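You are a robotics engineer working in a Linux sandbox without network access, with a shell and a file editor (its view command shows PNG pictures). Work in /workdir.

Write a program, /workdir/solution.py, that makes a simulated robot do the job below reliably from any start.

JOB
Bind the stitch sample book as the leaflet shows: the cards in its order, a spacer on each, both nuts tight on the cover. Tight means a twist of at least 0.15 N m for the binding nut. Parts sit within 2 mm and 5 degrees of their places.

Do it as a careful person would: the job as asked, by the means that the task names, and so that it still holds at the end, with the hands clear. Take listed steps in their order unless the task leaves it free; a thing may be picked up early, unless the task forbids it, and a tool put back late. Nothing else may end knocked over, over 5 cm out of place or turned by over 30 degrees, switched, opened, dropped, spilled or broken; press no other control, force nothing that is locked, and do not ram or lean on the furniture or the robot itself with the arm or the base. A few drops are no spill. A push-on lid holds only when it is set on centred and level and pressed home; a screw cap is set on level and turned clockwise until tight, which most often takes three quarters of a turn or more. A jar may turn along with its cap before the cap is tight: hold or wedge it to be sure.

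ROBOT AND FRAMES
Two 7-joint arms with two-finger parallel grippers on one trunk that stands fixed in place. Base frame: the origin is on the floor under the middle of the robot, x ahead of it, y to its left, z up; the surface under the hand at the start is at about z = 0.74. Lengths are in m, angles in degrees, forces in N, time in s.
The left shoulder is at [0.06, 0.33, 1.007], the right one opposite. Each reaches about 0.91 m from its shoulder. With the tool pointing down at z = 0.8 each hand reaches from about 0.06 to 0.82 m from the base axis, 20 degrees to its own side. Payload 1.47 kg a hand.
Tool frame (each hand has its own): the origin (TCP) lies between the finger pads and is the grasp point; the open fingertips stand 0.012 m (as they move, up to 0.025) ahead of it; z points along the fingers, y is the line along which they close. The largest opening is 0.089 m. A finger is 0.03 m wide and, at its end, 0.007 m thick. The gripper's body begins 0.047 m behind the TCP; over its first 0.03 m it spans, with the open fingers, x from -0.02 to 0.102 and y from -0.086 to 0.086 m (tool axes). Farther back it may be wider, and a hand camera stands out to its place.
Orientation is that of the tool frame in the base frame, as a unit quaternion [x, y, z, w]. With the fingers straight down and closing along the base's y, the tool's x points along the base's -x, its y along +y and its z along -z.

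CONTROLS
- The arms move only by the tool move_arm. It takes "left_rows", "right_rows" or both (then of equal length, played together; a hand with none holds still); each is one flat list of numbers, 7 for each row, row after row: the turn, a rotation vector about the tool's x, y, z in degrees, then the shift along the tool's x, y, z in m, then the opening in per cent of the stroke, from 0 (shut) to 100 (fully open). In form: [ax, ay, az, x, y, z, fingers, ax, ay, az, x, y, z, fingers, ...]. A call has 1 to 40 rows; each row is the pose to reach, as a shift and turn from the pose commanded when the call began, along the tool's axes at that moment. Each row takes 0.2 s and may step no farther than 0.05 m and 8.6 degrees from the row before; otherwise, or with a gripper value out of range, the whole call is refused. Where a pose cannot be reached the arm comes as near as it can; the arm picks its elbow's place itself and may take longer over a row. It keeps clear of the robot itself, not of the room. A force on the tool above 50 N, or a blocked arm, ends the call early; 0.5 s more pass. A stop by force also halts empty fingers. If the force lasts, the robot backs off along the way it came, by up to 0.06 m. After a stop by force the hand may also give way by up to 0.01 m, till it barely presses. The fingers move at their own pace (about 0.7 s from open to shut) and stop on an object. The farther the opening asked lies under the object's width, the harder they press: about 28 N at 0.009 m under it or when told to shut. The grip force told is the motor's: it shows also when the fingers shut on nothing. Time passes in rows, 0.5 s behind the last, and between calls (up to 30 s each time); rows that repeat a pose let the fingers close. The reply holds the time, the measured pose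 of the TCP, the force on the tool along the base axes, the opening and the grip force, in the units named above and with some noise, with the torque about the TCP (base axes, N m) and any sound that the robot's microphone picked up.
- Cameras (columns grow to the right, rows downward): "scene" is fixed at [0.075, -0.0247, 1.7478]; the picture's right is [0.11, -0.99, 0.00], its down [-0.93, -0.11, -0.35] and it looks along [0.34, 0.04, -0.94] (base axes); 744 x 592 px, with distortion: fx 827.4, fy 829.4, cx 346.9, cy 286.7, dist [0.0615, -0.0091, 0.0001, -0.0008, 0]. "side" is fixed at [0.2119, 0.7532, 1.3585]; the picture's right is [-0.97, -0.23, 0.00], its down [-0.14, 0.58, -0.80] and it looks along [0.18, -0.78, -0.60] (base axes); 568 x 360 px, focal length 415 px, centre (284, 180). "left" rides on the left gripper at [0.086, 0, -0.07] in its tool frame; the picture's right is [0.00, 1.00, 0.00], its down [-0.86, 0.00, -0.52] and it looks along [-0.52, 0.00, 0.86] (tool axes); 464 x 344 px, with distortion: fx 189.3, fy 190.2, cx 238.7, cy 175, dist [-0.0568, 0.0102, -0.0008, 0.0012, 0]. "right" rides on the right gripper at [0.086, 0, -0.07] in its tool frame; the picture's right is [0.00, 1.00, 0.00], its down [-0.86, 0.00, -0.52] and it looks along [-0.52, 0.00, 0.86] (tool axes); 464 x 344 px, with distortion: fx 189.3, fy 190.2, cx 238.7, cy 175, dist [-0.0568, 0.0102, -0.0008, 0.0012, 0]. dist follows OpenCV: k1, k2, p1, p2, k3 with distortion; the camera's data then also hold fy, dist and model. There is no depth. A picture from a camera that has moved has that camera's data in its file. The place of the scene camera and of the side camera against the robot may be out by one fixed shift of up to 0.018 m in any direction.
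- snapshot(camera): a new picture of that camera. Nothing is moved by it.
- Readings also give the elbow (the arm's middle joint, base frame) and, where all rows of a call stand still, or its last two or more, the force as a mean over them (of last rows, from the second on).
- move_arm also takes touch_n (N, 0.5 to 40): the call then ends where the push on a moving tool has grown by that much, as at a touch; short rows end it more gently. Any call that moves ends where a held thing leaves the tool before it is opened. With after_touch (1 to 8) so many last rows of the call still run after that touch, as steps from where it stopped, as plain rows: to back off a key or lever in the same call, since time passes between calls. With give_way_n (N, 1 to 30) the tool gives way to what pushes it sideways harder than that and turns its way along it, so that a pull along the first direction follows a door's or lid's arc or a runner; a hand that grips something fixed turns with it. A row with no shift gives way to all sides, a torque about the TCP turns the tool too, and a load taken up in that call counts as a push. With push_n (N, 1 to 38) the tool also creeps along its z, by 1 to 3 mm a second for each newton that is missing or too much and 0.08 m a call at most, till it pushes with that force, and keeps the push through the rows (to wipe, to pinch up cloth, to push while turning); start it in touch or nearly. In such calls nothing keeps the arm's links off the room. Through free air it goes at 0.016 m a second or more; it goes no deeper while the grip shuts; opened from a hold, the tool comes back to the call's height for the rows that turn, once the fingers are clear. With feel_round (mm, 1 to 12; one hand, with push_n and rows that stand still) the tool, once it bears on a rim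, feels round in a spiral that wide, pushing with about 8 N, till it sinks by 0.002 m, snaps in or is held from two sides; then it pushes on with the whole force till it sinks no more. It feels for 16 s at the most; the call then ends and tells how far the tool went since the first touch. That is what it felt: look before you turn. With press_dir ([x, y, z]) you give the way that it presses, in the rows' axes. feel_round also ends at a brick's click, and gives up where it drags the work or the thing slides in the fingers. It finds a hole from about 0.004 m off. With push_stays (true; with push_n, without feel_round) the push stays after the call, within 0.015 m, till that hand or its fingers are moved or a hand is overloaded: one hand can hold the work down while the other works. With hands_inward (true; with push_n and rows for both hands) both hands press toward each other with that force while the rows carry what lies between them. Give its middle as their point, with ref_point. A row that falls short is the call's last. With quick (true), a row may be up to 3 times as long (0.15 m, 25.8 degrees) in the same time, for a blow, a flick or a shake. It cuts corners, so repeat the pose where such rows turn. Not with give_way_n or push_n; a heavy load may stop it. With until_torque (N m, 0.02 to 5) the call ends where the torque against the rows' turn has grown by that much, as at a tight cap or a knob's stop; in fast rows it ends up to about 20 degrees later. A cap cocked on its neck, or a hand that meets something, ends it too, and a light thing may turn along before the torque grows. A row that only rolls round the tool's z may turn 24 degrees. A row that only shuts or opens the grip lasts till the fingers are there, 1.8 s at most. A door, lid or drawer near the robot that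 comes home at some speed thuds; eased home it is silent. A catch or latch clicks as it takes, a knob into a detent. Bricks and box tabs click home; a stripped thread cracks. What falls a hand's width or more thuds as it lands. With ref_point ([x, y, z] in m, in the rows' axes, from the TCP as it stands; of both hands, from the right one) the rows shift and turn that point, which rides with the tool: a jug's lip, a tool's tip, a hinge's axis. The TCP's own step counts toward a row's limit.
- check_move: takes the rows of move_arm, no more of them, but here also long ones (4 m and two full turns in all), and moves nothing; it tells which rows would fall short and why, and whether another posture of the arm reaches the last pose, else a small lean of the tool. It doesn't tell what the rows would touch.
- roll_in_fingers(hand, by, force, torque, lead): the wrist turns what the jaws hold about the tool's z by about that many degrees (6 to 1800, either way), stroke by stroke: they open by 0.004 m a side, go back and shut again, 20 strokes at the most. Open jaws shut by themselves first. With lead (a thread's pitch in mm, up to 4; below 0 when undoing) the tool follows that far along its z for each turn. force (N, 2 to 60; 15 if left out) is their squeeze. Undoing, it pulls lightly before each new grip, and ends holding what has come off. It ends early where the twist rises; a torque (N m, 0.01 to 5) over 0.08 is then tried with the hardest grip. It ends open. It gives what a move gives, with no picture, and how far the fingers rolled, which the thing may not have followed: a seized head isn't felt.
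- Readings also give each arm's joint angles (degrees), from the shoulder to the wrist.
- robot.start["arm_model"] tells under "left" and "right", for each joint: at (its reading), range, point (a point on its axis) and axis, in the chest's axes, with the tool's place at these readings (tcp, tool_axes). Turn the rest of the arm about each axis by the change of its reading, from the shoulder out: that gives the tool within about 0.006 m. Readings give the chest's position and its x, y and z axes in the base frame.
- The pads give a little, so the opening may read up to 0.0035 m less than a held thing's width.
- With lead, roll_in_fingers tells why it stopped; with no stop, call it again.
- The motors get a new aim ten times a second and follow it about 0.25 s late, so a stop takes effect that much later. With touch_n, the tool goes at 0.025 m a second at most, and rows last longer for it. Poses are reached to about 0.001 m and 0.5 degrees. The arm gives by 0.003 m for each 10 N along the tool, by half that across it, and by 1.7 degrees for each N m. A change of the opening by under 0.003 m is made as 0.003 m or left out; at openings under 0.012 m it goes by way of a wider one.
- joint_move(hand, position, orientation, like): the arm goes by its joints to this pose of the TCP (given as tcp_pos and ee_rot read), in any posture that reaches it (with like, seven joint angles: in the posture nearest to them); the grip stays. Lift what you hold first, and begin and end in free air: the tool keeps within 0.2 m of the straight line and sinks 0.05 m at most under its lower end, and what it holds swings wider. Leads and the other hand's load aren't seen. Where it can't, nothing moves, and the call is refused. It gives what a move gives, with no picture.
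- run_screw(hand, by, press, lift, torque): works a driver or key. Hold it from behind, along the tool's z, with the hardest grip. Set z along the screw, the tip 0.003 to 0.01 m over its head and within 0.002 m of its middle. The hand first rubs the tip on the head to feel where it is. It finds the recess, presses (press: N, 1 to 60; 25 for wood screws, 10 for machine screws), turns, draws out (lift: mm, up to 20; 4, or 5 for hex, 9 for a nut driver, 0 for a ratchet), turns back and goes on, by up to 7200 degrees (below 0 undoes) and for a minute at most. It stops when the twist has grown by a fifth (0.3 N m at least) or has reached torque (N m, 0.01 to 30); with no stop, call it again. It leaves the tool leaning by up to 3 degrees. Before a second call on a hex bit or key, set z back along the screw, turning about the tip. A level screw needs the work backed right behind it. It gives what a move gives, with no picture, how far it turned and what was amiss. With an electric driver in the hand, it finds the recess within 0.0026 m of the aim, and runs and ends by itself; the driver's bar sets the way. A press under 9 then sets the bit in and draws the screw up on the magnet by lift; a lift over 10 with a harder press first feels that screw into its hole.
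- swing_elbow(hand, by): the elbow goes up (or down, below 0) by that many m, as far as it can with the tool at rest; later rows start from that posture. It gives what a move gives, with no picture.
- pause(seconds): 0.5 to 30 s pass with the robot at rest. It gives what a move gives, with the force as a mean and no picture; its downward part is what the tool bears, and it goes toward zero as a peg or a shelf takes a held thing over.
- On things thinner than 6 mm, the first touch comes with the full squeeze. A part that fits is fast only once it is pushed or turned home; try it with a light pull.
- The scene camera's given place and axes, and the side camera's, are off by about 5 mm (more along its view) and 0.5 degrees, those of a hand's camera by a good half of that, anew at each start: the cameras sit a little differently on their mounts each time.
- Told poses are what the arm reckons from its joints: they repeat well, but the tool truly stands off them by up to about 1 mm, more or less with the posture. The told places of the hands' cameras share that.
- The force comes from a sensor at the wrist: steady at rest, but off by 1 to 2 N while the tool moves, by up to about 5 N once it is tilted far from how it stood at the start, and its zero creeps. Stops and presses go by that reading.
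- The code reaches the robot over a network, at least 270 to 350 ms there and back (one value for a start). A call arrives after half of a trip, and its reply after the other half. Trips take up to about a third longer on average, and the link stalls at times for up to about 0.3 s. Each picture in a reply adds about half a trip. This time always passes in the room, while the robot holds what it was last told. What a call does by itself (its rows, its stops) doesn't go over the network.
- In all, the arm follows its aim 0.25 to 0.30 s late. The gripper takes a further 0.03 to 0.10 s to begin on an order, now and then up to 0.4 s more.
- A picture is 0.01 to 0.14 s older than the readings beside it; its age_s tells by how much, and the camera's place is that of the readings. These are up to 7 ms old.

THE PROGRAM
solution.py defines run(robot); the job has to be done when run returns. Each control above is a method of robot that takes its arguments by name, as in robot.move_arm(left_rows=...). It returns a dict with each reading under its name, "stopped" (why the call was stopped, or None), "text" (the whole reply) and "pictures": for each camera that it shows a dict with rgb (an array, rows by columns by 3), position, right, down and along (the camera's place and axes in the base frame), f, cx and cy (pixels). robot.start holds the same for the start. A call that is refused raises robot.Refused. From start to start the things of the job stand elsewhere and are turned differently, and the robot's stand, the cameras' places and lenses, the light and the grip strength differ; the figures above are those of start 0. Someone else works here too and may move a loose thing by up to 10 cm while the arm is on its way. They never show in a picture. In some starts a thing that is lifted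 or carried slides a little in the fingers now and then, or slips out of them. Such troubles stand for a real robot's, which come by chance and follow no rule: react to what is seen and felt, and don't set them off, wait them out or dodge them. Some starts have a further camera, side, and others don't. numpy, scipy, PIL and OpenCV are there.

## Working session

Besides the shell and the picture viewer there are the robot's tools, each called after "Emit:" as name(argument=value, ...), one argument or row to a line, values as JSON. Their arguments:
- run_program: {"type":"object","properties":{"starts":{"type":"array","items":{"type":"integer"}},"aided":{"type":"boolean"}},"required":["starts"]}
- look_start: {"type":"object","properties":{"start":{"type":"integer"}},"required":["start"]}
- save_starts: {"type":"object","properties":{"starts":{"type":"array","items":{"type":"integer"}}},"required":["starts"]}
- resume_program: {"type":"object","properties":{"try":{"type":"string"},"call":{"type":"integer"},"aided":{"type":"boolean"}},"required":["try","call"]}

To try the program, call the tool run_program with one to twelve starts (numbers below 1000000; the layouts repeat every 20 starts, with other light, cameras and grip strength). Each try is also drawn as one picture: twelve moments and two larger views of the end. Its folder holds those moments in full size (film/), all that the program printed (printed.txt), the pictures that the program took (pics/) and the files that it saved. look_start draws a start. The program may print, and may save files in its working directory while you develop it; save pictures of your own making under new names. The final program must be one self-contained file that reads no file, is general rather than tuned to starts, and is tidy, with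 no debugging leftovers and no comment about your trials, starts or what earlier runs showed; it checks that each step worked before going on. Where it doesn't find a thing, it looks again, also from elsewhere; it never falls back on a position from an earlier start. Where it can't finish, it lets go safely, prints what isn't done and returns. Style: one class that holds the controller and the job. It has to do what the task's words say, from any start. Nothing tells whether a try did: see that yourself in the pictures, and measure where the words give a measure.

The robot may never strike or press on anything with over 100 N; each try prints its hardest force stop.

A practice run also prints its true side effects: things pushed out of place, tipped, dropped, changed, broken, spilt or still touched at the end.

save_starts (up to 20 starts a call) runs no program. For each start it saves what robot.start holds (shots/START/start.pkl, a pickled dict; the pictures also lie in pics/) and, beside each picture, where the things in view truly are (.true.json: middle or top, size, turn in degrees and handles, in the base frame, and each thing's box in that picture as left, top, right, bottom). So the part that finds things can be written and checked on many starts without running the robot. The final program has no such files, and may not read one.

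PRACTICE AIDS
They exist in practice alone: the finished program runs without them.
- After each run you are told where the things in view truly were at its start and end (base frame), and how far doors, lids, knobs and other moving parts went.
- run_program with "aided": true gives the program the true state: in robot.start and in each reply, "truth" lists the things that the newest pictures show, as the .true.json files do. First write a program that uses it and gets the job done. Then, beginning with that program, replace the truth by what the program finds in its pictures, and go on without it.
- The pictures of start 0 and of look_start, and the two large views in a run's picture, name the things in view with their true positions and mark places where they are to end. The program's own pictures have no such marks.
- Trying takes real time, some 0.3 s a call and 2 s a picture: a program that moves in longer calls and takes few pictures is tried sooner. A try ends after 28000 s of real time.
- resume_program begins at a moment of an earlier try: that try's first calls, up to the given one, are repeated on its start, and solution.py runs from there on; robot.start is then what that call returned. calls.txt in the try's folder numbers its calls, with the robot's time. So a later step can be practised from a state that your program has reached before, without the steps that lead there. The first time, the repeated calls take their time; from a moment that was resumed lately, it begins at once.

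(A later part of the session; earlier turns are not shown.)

View /workdir/v/a.png

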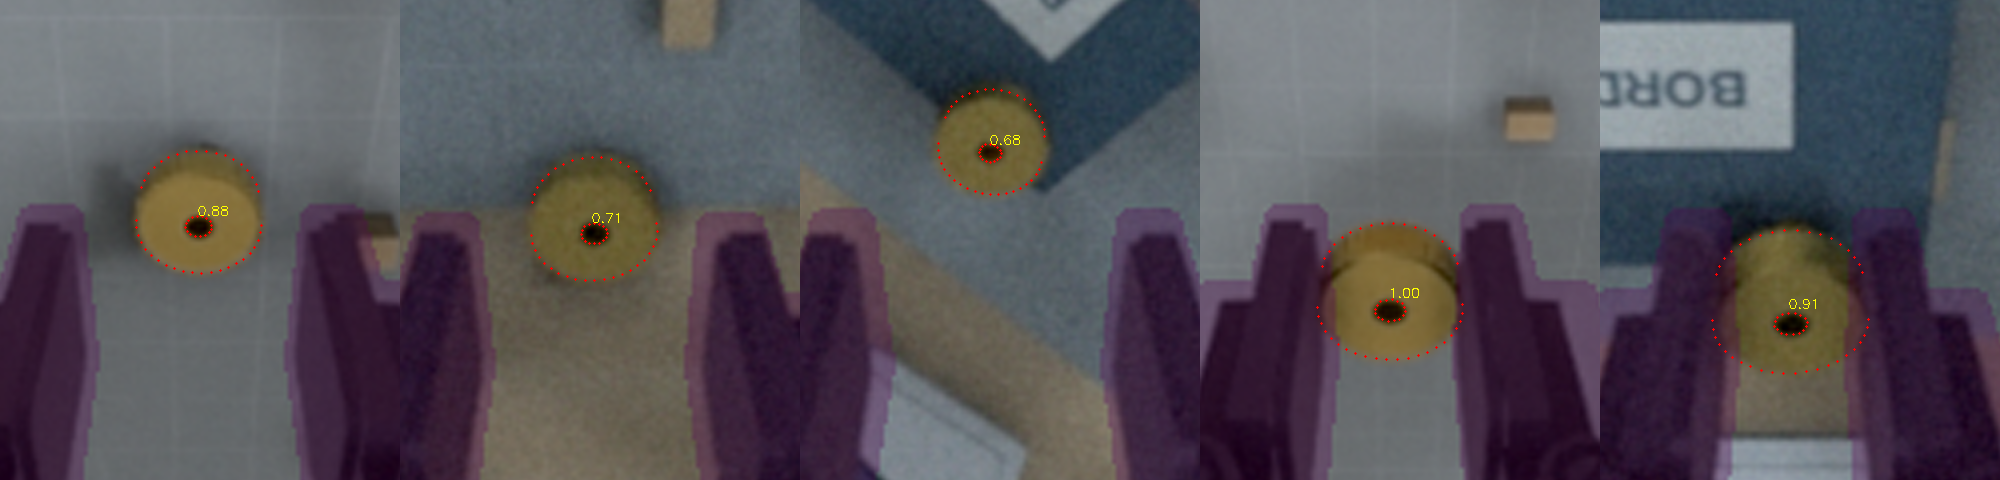

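```bash
cd /workdir; ls; cat build.sh; wc -l src/*; cat src/a_vision.py
```

```text
__pycache__
build.sh
dev
pics
runs
shots
solution.py
src
start0
v
#!/bin/bash
# usage: build.sh clean | build.sh dev [stop stage]
cd /workdir
if [ "$1" = clean ]; then cat src/a_vision.py src/b_find.py src/c_job.py | grep -v '# DEV$' > solution.py
else cat src/a_vision.py src/b_find.py src/c_job.py src/z_dev.py > solution.py; echo "STOP_AT = '$2'" >> solution.py; fi
python3 -m py_compile solution.py && wc -l solution.py
  391 src/a_vision.py
  179 src/b_find.py
  740 src/c_job.py
   66 src/z_dev.py
 1376 total
"""Binds the stitch sample book: cards and spacers onto the posts, then the cover and two nuts.

Poses are 4x4 matrices. A part's frame lies in the middle of its top face, with x along its
length and y toward its holes. The book's frame is that of the back cover.
"""
import itertools
from types import SimpleNamespace

import cv2
import numpy as np
from scipy.optimize import linear_sum_assignment
from scipy.spatial.transform import Rotation

MM = 0.001
DEG = np.pi / 180

TABLE_GUESS = 0.74          # the table's height, until a finger has felt the back cover
BOARD_DEPTH = 0.003         # the board's top lies this far under the back cover's top
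TABLE_DEPTH = 0.009         # and the table this far
POST_HEIGHT = 0.041         # the posts' tips stand this far over it
PILOT = 0.003               # the unthreaded length at a post's tip
PITCH = 0.0008
SAMPLES = 5
TIGHT = 0.26                # N m; the job asks for 0.15 at least
STROKE = 0.0888             # the fingers' full opening


# ---------------------------------------------------------------- poses

def frame(rotation=np.eye(3), position=(0, 0, 0)):
    pose = np.eye(4)
    pose[:3, :3], pose[:3, 3] = rotation, position
    return pose


def shift(x=0.0, y=0.0, z=0.0):
    return frame(position=(x, y, z))


def turn(axis, degrees):
    return frame(Rotation.from_euler(axis, degrees, degrees=True).as_matrix())


def twist(vector):
    """The pose of a shift (m) and a rotation vector (rad)."""
    return frame(Rotation.from_rotvec(vector[3:6]).as_matrix(), vector[:3])


def untwist(pose):
    return np.concatenate([pose[:3, 3], Rotation.from_matrix(pose[:3, :3]).as_rotvec()])


def inverse(pose):
    return np.linalg.inv(pose)


def carried(pose, points):
    return np.asarray(points) @ pose[:3, :3].T + pose[:3, 3]


def yaw_of(pose):
    return np.arctan2(pose[1, 0], pose[0, 0]) / DEG


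def tilt_of(pose):
    return np.arccos(min(1.0, abs(pose[2, 2]))) / DEG


def levelled(pose):
    return shift(*pose[:3, 3]) @ turn('z', yaw_of(pose))


def headed(pose, direction):
    """The pose turned about its own z until its x lies as near as it can to a direction."""
    x, y, _ = direction @ pose[:3, :3]
    return pose @ turn('z', np.arctan2(y, x) / DEG)


def at_height(pose, z):
    return shift(z=z - pose[2, 3]) @ pose


def wrapped(degrees):
    return (degrees + 180) % 360 - 180


def apart(first, second):
    """The level distance between two poses."""
    return float(np.linalg.norm(first[:2, 3] - second[:2, 3]))


def variations(pose, x=(0,), y=(0,), z=(0,), roll=(0,), pitch=(0,), yaw=(0,)):
    """The pose with every mix of these shifts (mm) and turns (degrees) along its own axes."""
    grid = np.array(list(itertools.product(x, y, z, roll, pitch, yaw)), float)
    changes = np.tile(np.eye(4), (len(grid), 1, 1))
    changes[:, :3, :3] = Rotation.from_rotvec(grid[:, 3:] * DEG).as_matrix()
    changes[:, :3, 3] = grid[:, :3] * MM
    return pose @ changes


def steps(limit, step):
    count = int(round(limit / step))
    return np.arange(-count, count + 1) * step


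def box(xs, ys, zs):
    return np.array(list(itertools.product(xs, ys, zs)), float)


# ---------------------------------------------------------------- shapes
# Measures are given in mm. An edge point is a row of six numbers: its place, and the
# direction that leads off its face.

def segment(start, end, outward, z=0.0, spacing=3.0):
    start, end = np.array(start, float), np.array(end, float)
    length = np.linalg.norm(end - start)
    along = np.linspace(2, length - 2, max(2, int(length / spacing))) / length
    return np.array([[*(start + share * (end - start)) * MM, z * MM, *outward, 0] for share in along])


def outline(x0, x1, y0, y1, z=0.0, spacing=3.0):
    return np.vstack([segment((x0, y0), (x1, y0), (0, -1), z, spacing),
                      segment((x0, y1), (x1, y1), (0, 1), z, spacing),
                      segment((x0, y0), (x0, y1), (-1, 0), z, spacing / 2),
                      segment((x1, y0), (x1, y1), (1, 0), z, spacing / 2)])


def ring(x, y, radius, count=16, hole=True):
    angles = np.arange(count) * 2 * np.pi / count
    spokes = np.column_stack([np.cos(angles), np.sin(angles), np.zeros(count)])
    return np.hstack([((x, y, 0) + radius * spokes) * MM, -spokes if hole else spokes])


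def patch(xs, ys, z=0.0):
    return box(xs, ys, [z]) * MM


def mirrored(edges):
    return np.vstack([edges * (sx, sy, 1, sx, sy, 1) for sx in (1, -1) for sy in (1, -1)])


def make_shape(name, size, edges, spine=0, wall=0, face=None, white=None):
    """spine: where along y the holes lie. wall: the height of a side that looks like the top."""
    length, width, height = np.array(size) * MM
    return SimpleNamespace(name=name, length=length, width=width, height=height, edges=np.vstack(edges),
                           spine=spine * MM, wall=wall * MM, face=face, white=white)


HOLES = [ring(-50, 20, 3), ring(50, 20, 3)]
CARD = make_shape('card', (150, 56, 3), [outline(-75, 75, -28, 28), outline(-66, 66, -23, 7, 2.8), *HOLES], 20,
                  face=patch(steps(40, 8), (15, 19, 23)), white=patch((-62, -60, 60, 62), steps(9, 3) - 8, 2.8))
COVER = make_shape('front cover', (150, 56, 3), [outline(-75, 75, -28, 28), outline(-50, 50, -20, 2, 0.2), *HOLES], 20,
                   face=patch(steps(40, 8), (10, 16, 22)), white=patch(steps(45, 9), (-17, -1)))
SPACER = make_shape('spacer', (150, 16, 3), [outline(-75, 75, -8, 8), ring(-50, 0, 3), ring(50, 0, 3)],
                    face=patch((-66, -60, -36, -24, -12, 0, 12, 24, 36, 60, 66), (-3, 0, 3)))
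NUT = make_shape('nut', (24, 24, 13), [ring(0, 0, 12, 40, hole=False), ring(0, 0, 2.5)], wall=8,
                 face=ring(0, 0, 7)[:, :3])
JIG = make_shape('jig', (170, 76, 3), [mirrored(np.vstack([
    segment((85, 17), (85, 38), (1, 0), 0, 1.5), segment((64, 38), (85, 38), (0, 1), 0, 1.5)]))])
BACK = make_shape('back cover', (154, 60, 3),
                  [segment((-62, side * 30), (62, side * 30), (0, side)) for side in (1, -1)]
                  + [segment((side * 77, -15), (side * 77, 15), (side, 0), 0, 1.5) for side in (1, -1)] + [JIG.edges], 20,
                  face=patch(steps(64, 8), (-12, -4, 4, 12)))
LEAFLET = make_shape('leaflet', (420, 306, 0), [outline(-210, 210, 0, 306, 0, 16), outline(16, 186, 12, 79, 0, 8),
                                                outline(46, 157, 23, 48, 0, 8)])
LEAFLET_SLOPE = turn('x', 60)
TAN = np.array([0.15, 0.28])    # a spacer's tint
PLATE_SKETCH = outline(-75.5, 75.5, -28.5, 28.5, 0, 8)
STRIP_SKETCH = np.vstack([outline(-75, 75, -8, 8, 0, 8), ring(-50, 0, 3, 4), ring(50, 0, 3, 4)])


def body(shape, pose, margin=0.0, depth=None):
    x, y = shape.length / 2 + margin, shape.width / 2 + margin
    return carried(pose, box((-x, x), (-y, y), (0, -(shape.height if depth is None else depth))))


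def fingertip(gap):
    """How far the fingertips stand ahead of the TCP at an opening."""
    return float(np.sqrt(0.0564 ** 2 - (gap / 2 - 0.0087) ** 2) - 0.0314)


# ---------------------------------------------------------------- pictures

def make_view(picture):
    axes = Rotation.from_matrix(np.column_stack([picture['right'], picture['down'], picture['along']]))
    rgb = np.asarray(picture['rgb'], np.float32)
    free = np.zeros(rgb.shape[:2], np.uint8)
    free[4:-4, 4:-4] = 1
    return SimpleNamespace(
        rgb=rgb, free=free, camera=frame(axes.as_matrix(), picture['position']), maps={},
        focal=np.array([picture['f'], picture.get('fy', picture['f'])]),
        centre=np.array([picture['cx'], picture['cy']]), distortion=np.array(picture.get('dist', np.zeros(5))))


def project(view, points, camera=None):
    camera = view.camera if camera is None else camera
    local = (np.asarray(points) - camera[:3, 3]) @ camera[:3, :3]
    depth = np.maximum(local[..., 2], 0.002)
    x, y = np.clip(local[..., 0] / depth, -2, 2), np.clip(local[..., 1] / depth, -2, 2)
    k1, k2, p1, p2, k3 = view.distortion
    r = x * x + y * y
    gain = 1 + r * (k1 + r * (k2 + r * k3))
    bent = [x * gain + 2 * p1 * x * y + p2 * (r + 2 * x * x), y * gain + p1 * (r + 2 * y * y) + 2 * p2 * x * y]
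    return np.stack(bent, -1) * view.focal + view.centre


def sharpness(view, pose):
    """Pixels per mm at a place."""
    return view.focal[0] * MM / np.linalg.norm(pose[:3, 3] - view.camera[:3, 3])


def slid(view, pose, z):
    """The pose moved along the line of sight to another height."""
    sight = pose[:3, 3] - view.camera[:3, 3]
    return shift(*sight * (z - pose[2, 3]) / sight[2]) @ pose


def sample(image, pixels, method=cv2.INTER_CUBIC):
    flat = pixels.reshape(len(pixels), -1, 2).astype(np.float32)
    values = cv2.remap(image, flat, None, method, borderMode=cv2.BORDER_CONSTANT)
    return values.reshape(pixels.shape[:-1] + image.shape[2:])


def visible(view, pixels):
    return sample(view.free, pixels, cv2.INTER_NEAREST) > 0


def without(view, *bodies):
    """The view with all that lies behind these convex bodies marked as not to be looked at."""
    free = view.free.copy()
    for corners in bodies:
        ahead = corners[(corners - view.camera[:3, 3]) @ view.camera[:3, 2] > 0.01]
        if len(ahead) > 2:
            hull = cv2.convexHull(np.round(project(view, ahead)).astype(np.int32))
            cv2.fillConvexPoly(free, hull, 0)
            cv2.polylines(free, [hull], True, 0, 3)
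    return SimpleNamespace(**{**vars(view), 'free': free, 'maps': {}})


def gripper_bodies(tool, gap):
    inner, tip, wide = gap / 2, fingertip(gap), (-0.016, 0.016)
    finger = [box(wide, (inner, inner + 0.007), (tip - 0.06, tip)),
              box(wide, (inner, inner + 0.014), (tip - 0.06, tip - 0.018)),
              np.vstack([box(wide, (inner + 0.002, inner + 0.028), (tip - 0.06, tip - 0.04)),
                         box(wide, (0.008, 0.075), (-0.07,))])]
    palm = box((-0.03, 0.03), (-0.05, 0.05), (-0.08, -0.059))
    return [carried(tool, corners) for corners in [palm, *finger, *(part * (1, -1, 1) for part in finger)]]


def colour_at(view, points):
    """The median log colour at these points, or None where too few of them show."""
    pixels = project(view, points)
    pixels = pixels[visible(view, pixels)]
    if len(pixels) < 4:
        return None
    return np.log(np.maximum(np.median(sample(view.rgb, pixels), 0), 0) + 4)


def tint(log_colour):
    """Red against green and yellow against blue, whatever the brightness."""
    red, green, blue = np.moveaxis(log_colour, -1, 0)
    return np.stack([(red - green) / 2 ** 0.5, (red + green - 2 * blue) / 6 ** 0.5], -1)


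def rectify(view, plane, xs, ys):
    """The picture laid onto a plane's grid (rows follow ys), and where it shows anything."""
    grid = np.stack(np.meshgrid(xs, ys, [0.0]), -1)[:, :, 0]
    pixels = project(view, carried(plane, grid))
    return np.maximum(sample(view.rgb, pixels, cv2.INTER_LINEAR), 0), visible(view, pixels)


# ---------------------------------------------------------------- fitting shapes to edges

def edge_maps(rgb, free, spread):
    """For each of eight directions, how clearly (0 to 1) the colour changes across it nearby."""
    smooth = cv2.GaussianBlur(np.log(rgb + 25), (0, 0), 0.9)
    gx, gy = (cv2.Sobel(smooth, cv2.CV_32F, *order, scale=0.125) for order in ((1, 0), (0, 1)))
    xx, xy, yy = (gx * gx).sum(2), (gx * gy).sum(2), (gy * gy).sum(2)
    angles = np.arange(8) * np.pi / 8
    across = [np.sqrt(np.maximum(xx * c * c + 2 * xy * c * s + yy * s * s, 0))
              for c, s in zip(np.cos(angles), np.sin(angles))]
    free = cv2.erode(free.astype(np.uint8), np.ones((5, 5), np.uint8))
    maps = []
    for k in range(8):
        clear = np.maximum(across[k] - 1.5 * across[(k + 4) % 8] - 0.008, 0) * free
        clear = cv2.dilate((clear / (clear + 0.025)).astype(np.float32), np.ones((spread, spread), np.uint8))
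        maps.append(cv2.GaussianBlur(clear, (0, 0), spread / 4))
    return np.array(maps)


def direction_bin(directions):
    return np.round(np.arctan2(directions[..., 1], directions[..., 0]) / (np.pi / 8)).astype(int) % 8


def seen_edges(view, edges, wall, poses, camera):
    """Edge points for one pose or a stack of them: in the part's frame, as pixels, and the
    unit direction in the picture that leads off the face."""
    axes = np.swapaxes(poses[..., :3, :3], -1, -2)
    points, normals = edges[:, :3], edges[:, 3:]
    if wall:
        eye = axes @ (camera[:3, 3] - poses[..., :3, 3])[..., None]
        facing = ((np.swapaxes(eye, -1, -2) - points) * normals).sum(-1) > 0
        points = points - (facing & ((points * normals).sum(1) > 0))[..., None] * np.array([0, 0, wall])
    places = points @ axes + poses[..., None, :3, 3]
    pixels = project(view, places, camera)
    along = project(view, places + 1e-4 * np.cross((0, 0, 1), normals) @ axes, camera) - pixels
    across = along[..., ::-1] * (-1, 1) / (np.linalg.norm(along, axis=-1, keepdims=True) + 1e-12)
    side = ((project(view, places + 1e-4 * normals @ axes, camera) - pixels) * across).sum(-1, keepdims=True)
    return points, pixels, np.where(side < 0, -across, across)


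def likeliest(views, shape, poses, count=3, spread=3):
    """Those of many poses at which the shape's edges agree best with the pictures."""
    edges = shape.edges[::max(1, len(shape.edges) // 60)]
    scores = np.zeros(len(poses))
    for view in views:
        if spread not in view.maps:
            view.maps[spread] = edge_maps(view.rgb, view.free, spread)
        for first in range(0, len(poses), 2000):
            _, pixels, across = seen_edges(view, edges, shape.wall, poses[first:first + 2000], view.camera)
            column, row = np.moveaxis(np.clip(np.round(pixels), 0, np.array(view.free.shape[::-1]) - 1).astype(int), -1, 0)
            hits = view.maps[spread][direction_bin(across), row, column].sum(1)
            scores[first:first + 2000] += hits / np.maximum(view.free[row, column].sum(1), 0.6 * len(edges))
    return poses[np.argsort(-scores)[:count]]


def trace(view, shape, pose, reach, camera):
    """Finds, within reach (pixels) of each visible edge point, the first clear change of colour."""
    points, pixels, across = seen_edges(view, shape.edges, shape.wall, pose, camera)
    shown = visible(view, pixels - 2 * across) & visible(view, pixels + 2 * across)
    points, pixels, across = points[shown], pixels[shown], across[shown]
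    endwise = np.abs(shape.edges[shown, 3]) > 0.7
    if not shown.any():
        return SimpleNamespace(points=points, pixels=pixels, across=across, endwise=endwise, shown=endwise)
    offsets = steps(reach + 1, 0.25)
    along = across[:, ::-1] * (-1, 1)
    comb = offsets[:, None, None] * across[:, None, None] + steps(0.8, 0.8)[:, None] * along[:, None, None]
    profile = np.maximum(sample(view.rgb, pixels[:, None, None] + comb).mean(2), 0)
    slope = np.linalg.norm(profile[:, 4:] - profile[:, :-4], axis=2)
    before, middle, after = slope[:, :-2], slope[:, 1:-1], slope[:, 2:]
    peaks = middle * (middle > before) * (middle >= after)
    clear = peaks > np.maximum(0.45 * peaks.max(1), 0.045 * profile.mean((1, 2)))[:, None]
    pick = np.arange(len(points)), clear.argmax(1)
    bend = np.minimum(before[pick] - 2 * middle[pick] + after[pick], -1e-9)
    found = offsets[3:-3][pick[1]] + 0.25 * np.clip(0.5 * (before[pick] - after[pick]) / bend, -1, 1)
    keep = clear.any(1)
    return SimpleNamespace(points=points[keep], pixels=(pixels + found[:, None] * across)[keep],
                           across=across[keep], endwise=endwise[keep], shown=endwise)


def fit(views, shape, pose, slack, mount_slack=(0, 0), reaches=(3, 2, 1.2, 0.8)):
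    """Fits a shape's pose to its edges in one or more views, and with it a camera's mount if asked.

    slack is how far the pose may be off: x, y, z in mm and roll, pitch, yaw in degrees. Edges are
    sought within each of the reaches (mm) in turn. The result's support is the share of the visible
    edges that lie where the pose puts them, with those along the shape and across it counted alike.
    """
    scale = np.repeat([MM, DEG, MM, DEG], 3) * np.concatenate([slack, np.repeat(mount_slack, 3)])
    loose = np.flatnonzero(scale)

    def poses(values):
        change = np.zeros(12)
        change[loose] = values * scale[loose]
        return pose @ twist(change[:6]), twist(change[6:])

    def misses(values):
        part, mount = poses(values)
        return np.concatenate([((project(view, carried(part, seen.points), view.camera @ mount) - seen.pixels)
                                * seen.across).sum(1) for view, seen in zip(views, traces)])

    values = np.zeros(len(loose))
    for reach in np.maximum(np.array(reaches) * max(sharpness(view, pose) for view in views), 1.5):
        part, mount = poses(values)
        traces = [trace(view, shape, part, reach, view.camera @ mount) for view in views]
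        errors = misses(values)
        slopes = np.column_stack([(misses(values + 1e-3 * unit) - errors) / 1e-3 for unit in np.eye(len(loose))])
        change = np.zeros(len(loose))
        for width in reach * np.array([1, 0.5, 0.3, 0.2, 0.2, 0.2]):
            weighted = slopes.T / (1 + ((errors + slopes @ change) / width) ** 2)
            change = -np.linalg.solve(weighted @ slopes + np.eye(len(loose)), weighted @ errors + values)
        values = values + change
    part, mount = poses(values)
    agree = np.concatenate([seen.endwise for seen in traces])[np.abs(misses(values)) < 0.6]
    shown, whole = np.concatenate([seen.shown for seen in traces]), np.abs(shape.edges[:, 3]) > 0.7
    shares = [(agree == kind).sum() / max((shown == kind).sum(), 0.45 * (whole == kind).sum() * len(views))
              for kind in (True, False)]
    return SimpleNamespace(shape=shape, pose=part, mount=mount, support=float(np.sqrt(np.prod(shares))))


def best(fits):
    return max(fits, key=lambda found: found.support, default=None)
```

```bash
cd /workdir; cat src/b_find.py; cat src/z_dev.py
```

```text
# ---------------------------------------------------------------- finding things

def peaks(score, floor, radius, count):
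    """The rows and columns of the highest peaks that stand this many cells apart."""
    highest = cv2.dilate(score, np.ones((2 * radius + 1,) * 2, np.uint8))
    rows, columns = np.nonzero((score >= highest) & (score > floor))
    order = np.argsort(-score[rows, columns])[:count]
    return zip(rows[order], columns[order])


def distinct(fits, distance):
    kept = []
    for found in sorted(fits, key=lambda found: -found.support):
        if all(apart(found.pose, other.pose) > distance for other in kept):
            kept.append(found)
    return kept


def sweep(view, sketch, centre, radius, count):
    """Level poses round a place, best first, at which the picture shows edges like the sketch's."""
    cell, border = 0.002, 45
    offsets = steps(radius, cell)
    rgb, free = rectify(view, shift(*centre), offsets, offsets)
    maps = np.pad(edge_maps(rgb, free, 3), ((0, 0), (border, border), (border, border)))
    score, yaws = np.zeros(free.shape, np.float32), np.zeros(free.shape)
    for yaw in range(0, 180, 3):
        corners = np.round(carried(turn('z', yaw), sketch[:, :3])[:, :2] / cell).astype(int) + border
        total = np.zeros_like(score)
        for direction, (column, row) in zip(direction_bin(carried(turn('z', yaw), sketch[:, 3:])), corners):
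            total += maps[direction, row:row + len(offsets), column:column + len(offsets)]
        yaws[total > score] = yaw
        score = np.maximum(score, total)
    return [shift(*centre) @ shift(offsets[column], offsets[row]) @ turn('z', yaws[row, column])
            for row, column in peaks(score / len(sketch), 0.2, 3, count)]


def shade(view, found):
    """The log colour of a card's or cover's face against its own white, or None."""
    face, white = (colour_at(view, carried(found.pose, points)) for points in (found.shape.face, found.shape.white))
    return None if face is None or white is None else face - white


def looks_right(view, found):
    """Whether the colours at a flat part's fitted pose suit its shape."""
    face = colour_at(view, carried(found.pose, found.shape.face))
    if face is None:
        return False
    if found.shape is SPACER:
        return np.linalg.norm(tint(face) - TAN) < 0.3
    if found.shape is BACK:
        around = colour_at(view, carried(found.pose, patch(steps(48, 8), (-38, 38))))
        pixels = project(view, carried(found.pose, BACK.face))
        plain = np.log(np.maximum(sample(view.rgb, pixels[visible(view, pixels)]).mean(1), 1)).std() < 0.25
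        return around is not None and plain and face[0] < around[0] - 0.25
    against = shade(view, found)
    if against is None:
        return False
    if found.shape is COVER:
        return against.mean() < -0.6 and tint(against).max() < 0
    return against.max() < 0.25 and np.linalg.norm(tint(against)) > 0.2


def loose_fit(view, shape, pose):
    """Fits a flat part that may lie at another height or tilted."""
    rolls = (0,) if shape is SPACER else steps(12, 6)
    guesses = np.concatenate([variations(slid(view, pose, pose[2, 3] + rise * MM), steps(3, 3), steps(3, 3),
                                         roll=rolls, pitch=steps(8, 4), yaw=steps(2, 2))
                              for rise in (-14, -9, -4, 0, 5, 12)])
    return best(fit([view], shape, guess, (3, 3, 3, 1 if shape is SPACER else 4, 3, 2))
                for guess in likeliest([view], shape, guesses))


def find_flat(view, shapes, centre, radius, count):
    """The flat parts of these shapes that lie within a radius of a place, best first."""
    fits = []
    for pose in sweep(view, STRIP_SKETCH if SPACER in shapes else PLATE_SKETCH, centre, radius + 0.08, count):
        options = [fit([view], shape, pose @ turn('z', half), (3, 3, 4, 0.5, 0.5, 2))
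                   for shape in shapes for half in ((0,) if shape.white is None else (0, 180))]
        found = best(option for option in options if looks_right(view, option))
        if found and 0.2 < found.support < 0.85 and sharpness(view, pose) > 0.8:
            found = best([found, loose_fit(view, found.shape, found.pose)])
        if found and found.support > (0.65 if found.shape is BACK else 0.74) and looks_right(view, found):
            found.tint = tint(shade(view, found)) if found.shape is CARD else None
            fits.append(found)
    return distinct(fits, 0.012)


def yellowness(rgb):
    return tint(np.log(rgb + 8))[..., 1].astype(np.float32)


def brass_spots(view, centre, radius, count):
    """Places, best first, where a round spot of a nut's size is yellower than all round it."""
    cell = 0.0015
    offsets = steps(radius, cell)
    rgb, free = rectify(view, shift(*centre), offsets, offsets)
    yellow, free = yellowness(cv2.GaussianBlur(rgb, (0, 0), 1)), free.astype(np.float32)
    x, y = np.meshgrid(steps(0.024, cell), steps(0.024, cell))
    distance, sector = np.hypot(x, y), np.floor(np.arctan2(y, x) / (np.pi / 4)) % 8

    def mean(mask):
        kernel = mask.astype(np.float32)
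        return cv2.filter2D(yellow * free, -1, kernel) / np.maximum(cv2.filter2D(free, -1, kernel), 0.6 * mask.sum())

    around = np.sort([mean((distance > 0.018) & (distance < 0.024) & (sector == k)) for k in range(8)], 0)[-2]
    score = (mean(distance < 0.01) - around).astype(np.float32)
    return [shift(*centre) @ shift(offsets[column], offsets[row]) for row, column in peaks(score, 0.1, 8, count)]


def find_nuts(views, centre, radius, count, rises=(-6, -3, 0, 3)):
    """The nuts within a radius of a place, best first; rises (mm) are heights to try against the place's."""
    tilts = [np.eye(4)] + [turn('z', way) @ turn('x', tilt) for tilt in (10, 22, 34, 45) for way in range(0, 360, 30)]
    fits = []
    for spot in brass_spots(views[0], centre, radius, count):
        middles = np.concatenate([variations(slid(views[0], spot, centre[2] + rise * MM), steps(4, 2), steps(4, 2))
                                  for rise in rises])
        guesses = np.concatenate([middles @ tilt @ shift(z=NUT.wall / 2) for tilt in tilts])
        found = best(fit(views, NUT, guess, (2, 2, 2, 10, 10, 0), reaches=(2, 1.5, 1, 0.8))
                     for guess in likeliest(views, NUT, guesses, 4, 1))
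        face = colour_at(views[0], carried(found.pose, NUT.face))
        if found.support > 0.5 and face is not None and tint(face)[1] > 0.35:
            found.tint = None
            fits.append(found)
    return distinct(fits, 0.015)


def posts_side(views, book):
    """Above zero where the posts stand on the +y side of the back cover's pose, else below."""
    evidence = 0.0
    for view, side, x in itertools.product(views, (1, -1), (50, -50)):
        post, left, right = (colour_at(view, carried(book, box((x + dx,), (side * 20 + dy,), np.arange(24, 40, 2)) * MM))
                             for dx, dy in ((0, 0), (6, 6), (-6, -6)))
        if post is not None and left is not None and right is not None:
            evidence += side * max(0.0, tint(post)[1] - max(tint(left)[1], tint(right)[1]))
    return evidence


def find_post(view, guess):
    """The pose of a post's tip, seen from straight above against the dark cover, or None."""
    offsets = steps(0.006, 0.00025)
    rgb, free = rectify(view, guess @ shift(z=-PILOT), offsets, offsets)
    brass = rgb[..., 0] - rgb[..., 2]
    low, high = np.percentile(brass, (30, 97))
    weight = np.clip((brass - low) / (high - low + 1e-6) * 2.5 - 0.5, 0, 1)
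    if not free.all() or high - low < 15 or not 8 < weight.sum() * 0.25 ** 2 < 45:
        return None
    return guess @ shift(weight.sum(0) @ offsets / weight.sum(), weight.sum(1) @ offsets / weight.sum())


def find_leaflet(view, foot):
    """Fits the leaflet, which stands on the table somewhere near a pose for the middle of its foot."""
    guesses = variations(foot, steps(240, 8), steps(96, 6), yaw=steps(24, 2)) @ LEAFLET_SLOPE
    fits = []
    for rough in likeliest([view], LEAFLET, guesses, 6, 7):
        near = variations(rough @ inverse(LEAFLET_SLOPE), steps(9, 3), steps(9, 3), steps(6, 3), yaw=steps(2, 1))
        fits.append(fit([view], LEAFLET, likeliest([view], LEAFLET, near @ LEAFLET_SLOPE, 1)[0], (4, 4, 4, 1, 1, 1)))
    return best(fits)


def read_order(view, leaflet, tints):
    """The cards' tints in the order of the leaflet's steps 2 to 6, or None where that isn't plain."""
    strength, counts = np.linalg.norm(tints, axis=1), []
    for step in range(1, SAMPLES + 1):
        left, bottom = -201 + 100.5 * (step % 4), 186 - 89 * (step // 4)
        rgb, free = rectify(view, leaflet, (left + np.arange(4, 97, 0.7)) * MM, (bottom + np.arange(22, 68, 0.7)) * MM)
        if free.mean() < 0.9:
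            return None
        colours = np.log(rgb[free] + 4)
        paper = np.median(colours[colours.sum(1) >= np.percentile(colours.sum(1), 80)], 0)
        seen = tint(colours - paper)
        along = seen @ tints.T / strength
        off_hue = np.arccos(np.clip(along / (np.linalg.norm(seen, axis=1, keepdims=True) + 1e-9), -1, 1)) / DEG
        counts.append((np.clip(along / strength - 0.3, 0, 0.7) ** 2 * np.exp(-(off_hue / 16) ** 2)).sum(0))
    shares = np.array(counts) / (np.sum(counts, 0) + 1e-9)
    panels, cards = linear_sum_assignment(-np.log(shares + 1e-3))
    note('shares', np.round(shares[:, cards], 2).tolist())  # DEV
    return tints[cards] if (shares.argmax(0)[cards] == panels).all() else None


import pickle, time, traceback
T0 = time.time()
LOG = []
np.set_printoptions(precision=2, suppress=True, linewidth=200)


def fmt(x):
    if isinstance(x, np.ndarray) and x.shape == (6,):
        return '[%.1f %.1f %.1f | %.2f %.2f %.2f]' % (*(x[:3] * 1e3), *(x[3:] / DEG))
    if isinstance(x, (list, tuple)):
        return '(' + ' '.join(fmt(y) for y in x) + ')'
    if isinstance(x, float):
        return '%.4g' % x
    return str(x)


def note(tag, *a):
    if tag == 'play':
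        s, n, e, o, astray = a
        r = s.readings
        extra = [l for l in r['text'].split('\n') if not l.startswith(('left_', 'right_', 'chest', 'clock', 'stopped'))]
        print('   #%d t%.0f w%.0f %s n%d %s y%.0f j%.0f e%s F%s Tz%.2f g%.1f/%.0f %s %s %s %s' % (
            CALLS[0], r['clock'], time.time() - T0, s.hand[0], n, fmt(tuple(s.reading('tcp_pos'))), yaw_of(s.arm.aim), s.wrist(s.hand), fmt(e),
            fmt(s.reading('wrist_force')), s.reading('ft_torque')[2], s.reading('finger_gap') * 1e3, s.reading('grip_force'),
            o or '', 'ASTRAY' if astray else '', (r['stopped'] or '')[:110], [x[:150] for x in extra if x] or ''))
    else:
        print(tag, *[fmt(x) for x in a])


def stage(name, binder):
    print('STAGE', name, binder.readings['clock'], round(time.time() - T0), CALLS[0])
    state = {k: v for k, v in vars(binder).items() if k != 'robot'}
    pickle.dump(state, open('state_%s.pkl' % name, 'wb'))
    if name == STOP_AT:
        raise RuntimeError('dev stop')


CALLS = [0]


class Spy:
    def __init__(self, robot):
        self._r, self.start, self.Refused, self.last = robot, robot.start, robot.Refused, robot.start

    def __getattr__(self, name):
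        def call(**k):
            CALLS[0] += 1
            r = getattr(self._r, name)(**k)
            if name == 'snapshot':
                print('   #%d PIC %d %s' % (CALLS[0], len(LOG), k['camera']))
                LOG.append((len(LOG), k['camera'], dict(r), dict(self.last)))
            else:
                self.last = r
            return r
        return call


def run(robot):
    try:
        Binder(Spy(robot)).run()
    except Exception:
        print(traceback.format_exc())
    print('wall', time.time() - T0, 'epoch', T0)
    pickle.dump(LOG, open('log.pkl', 'wb'))
```

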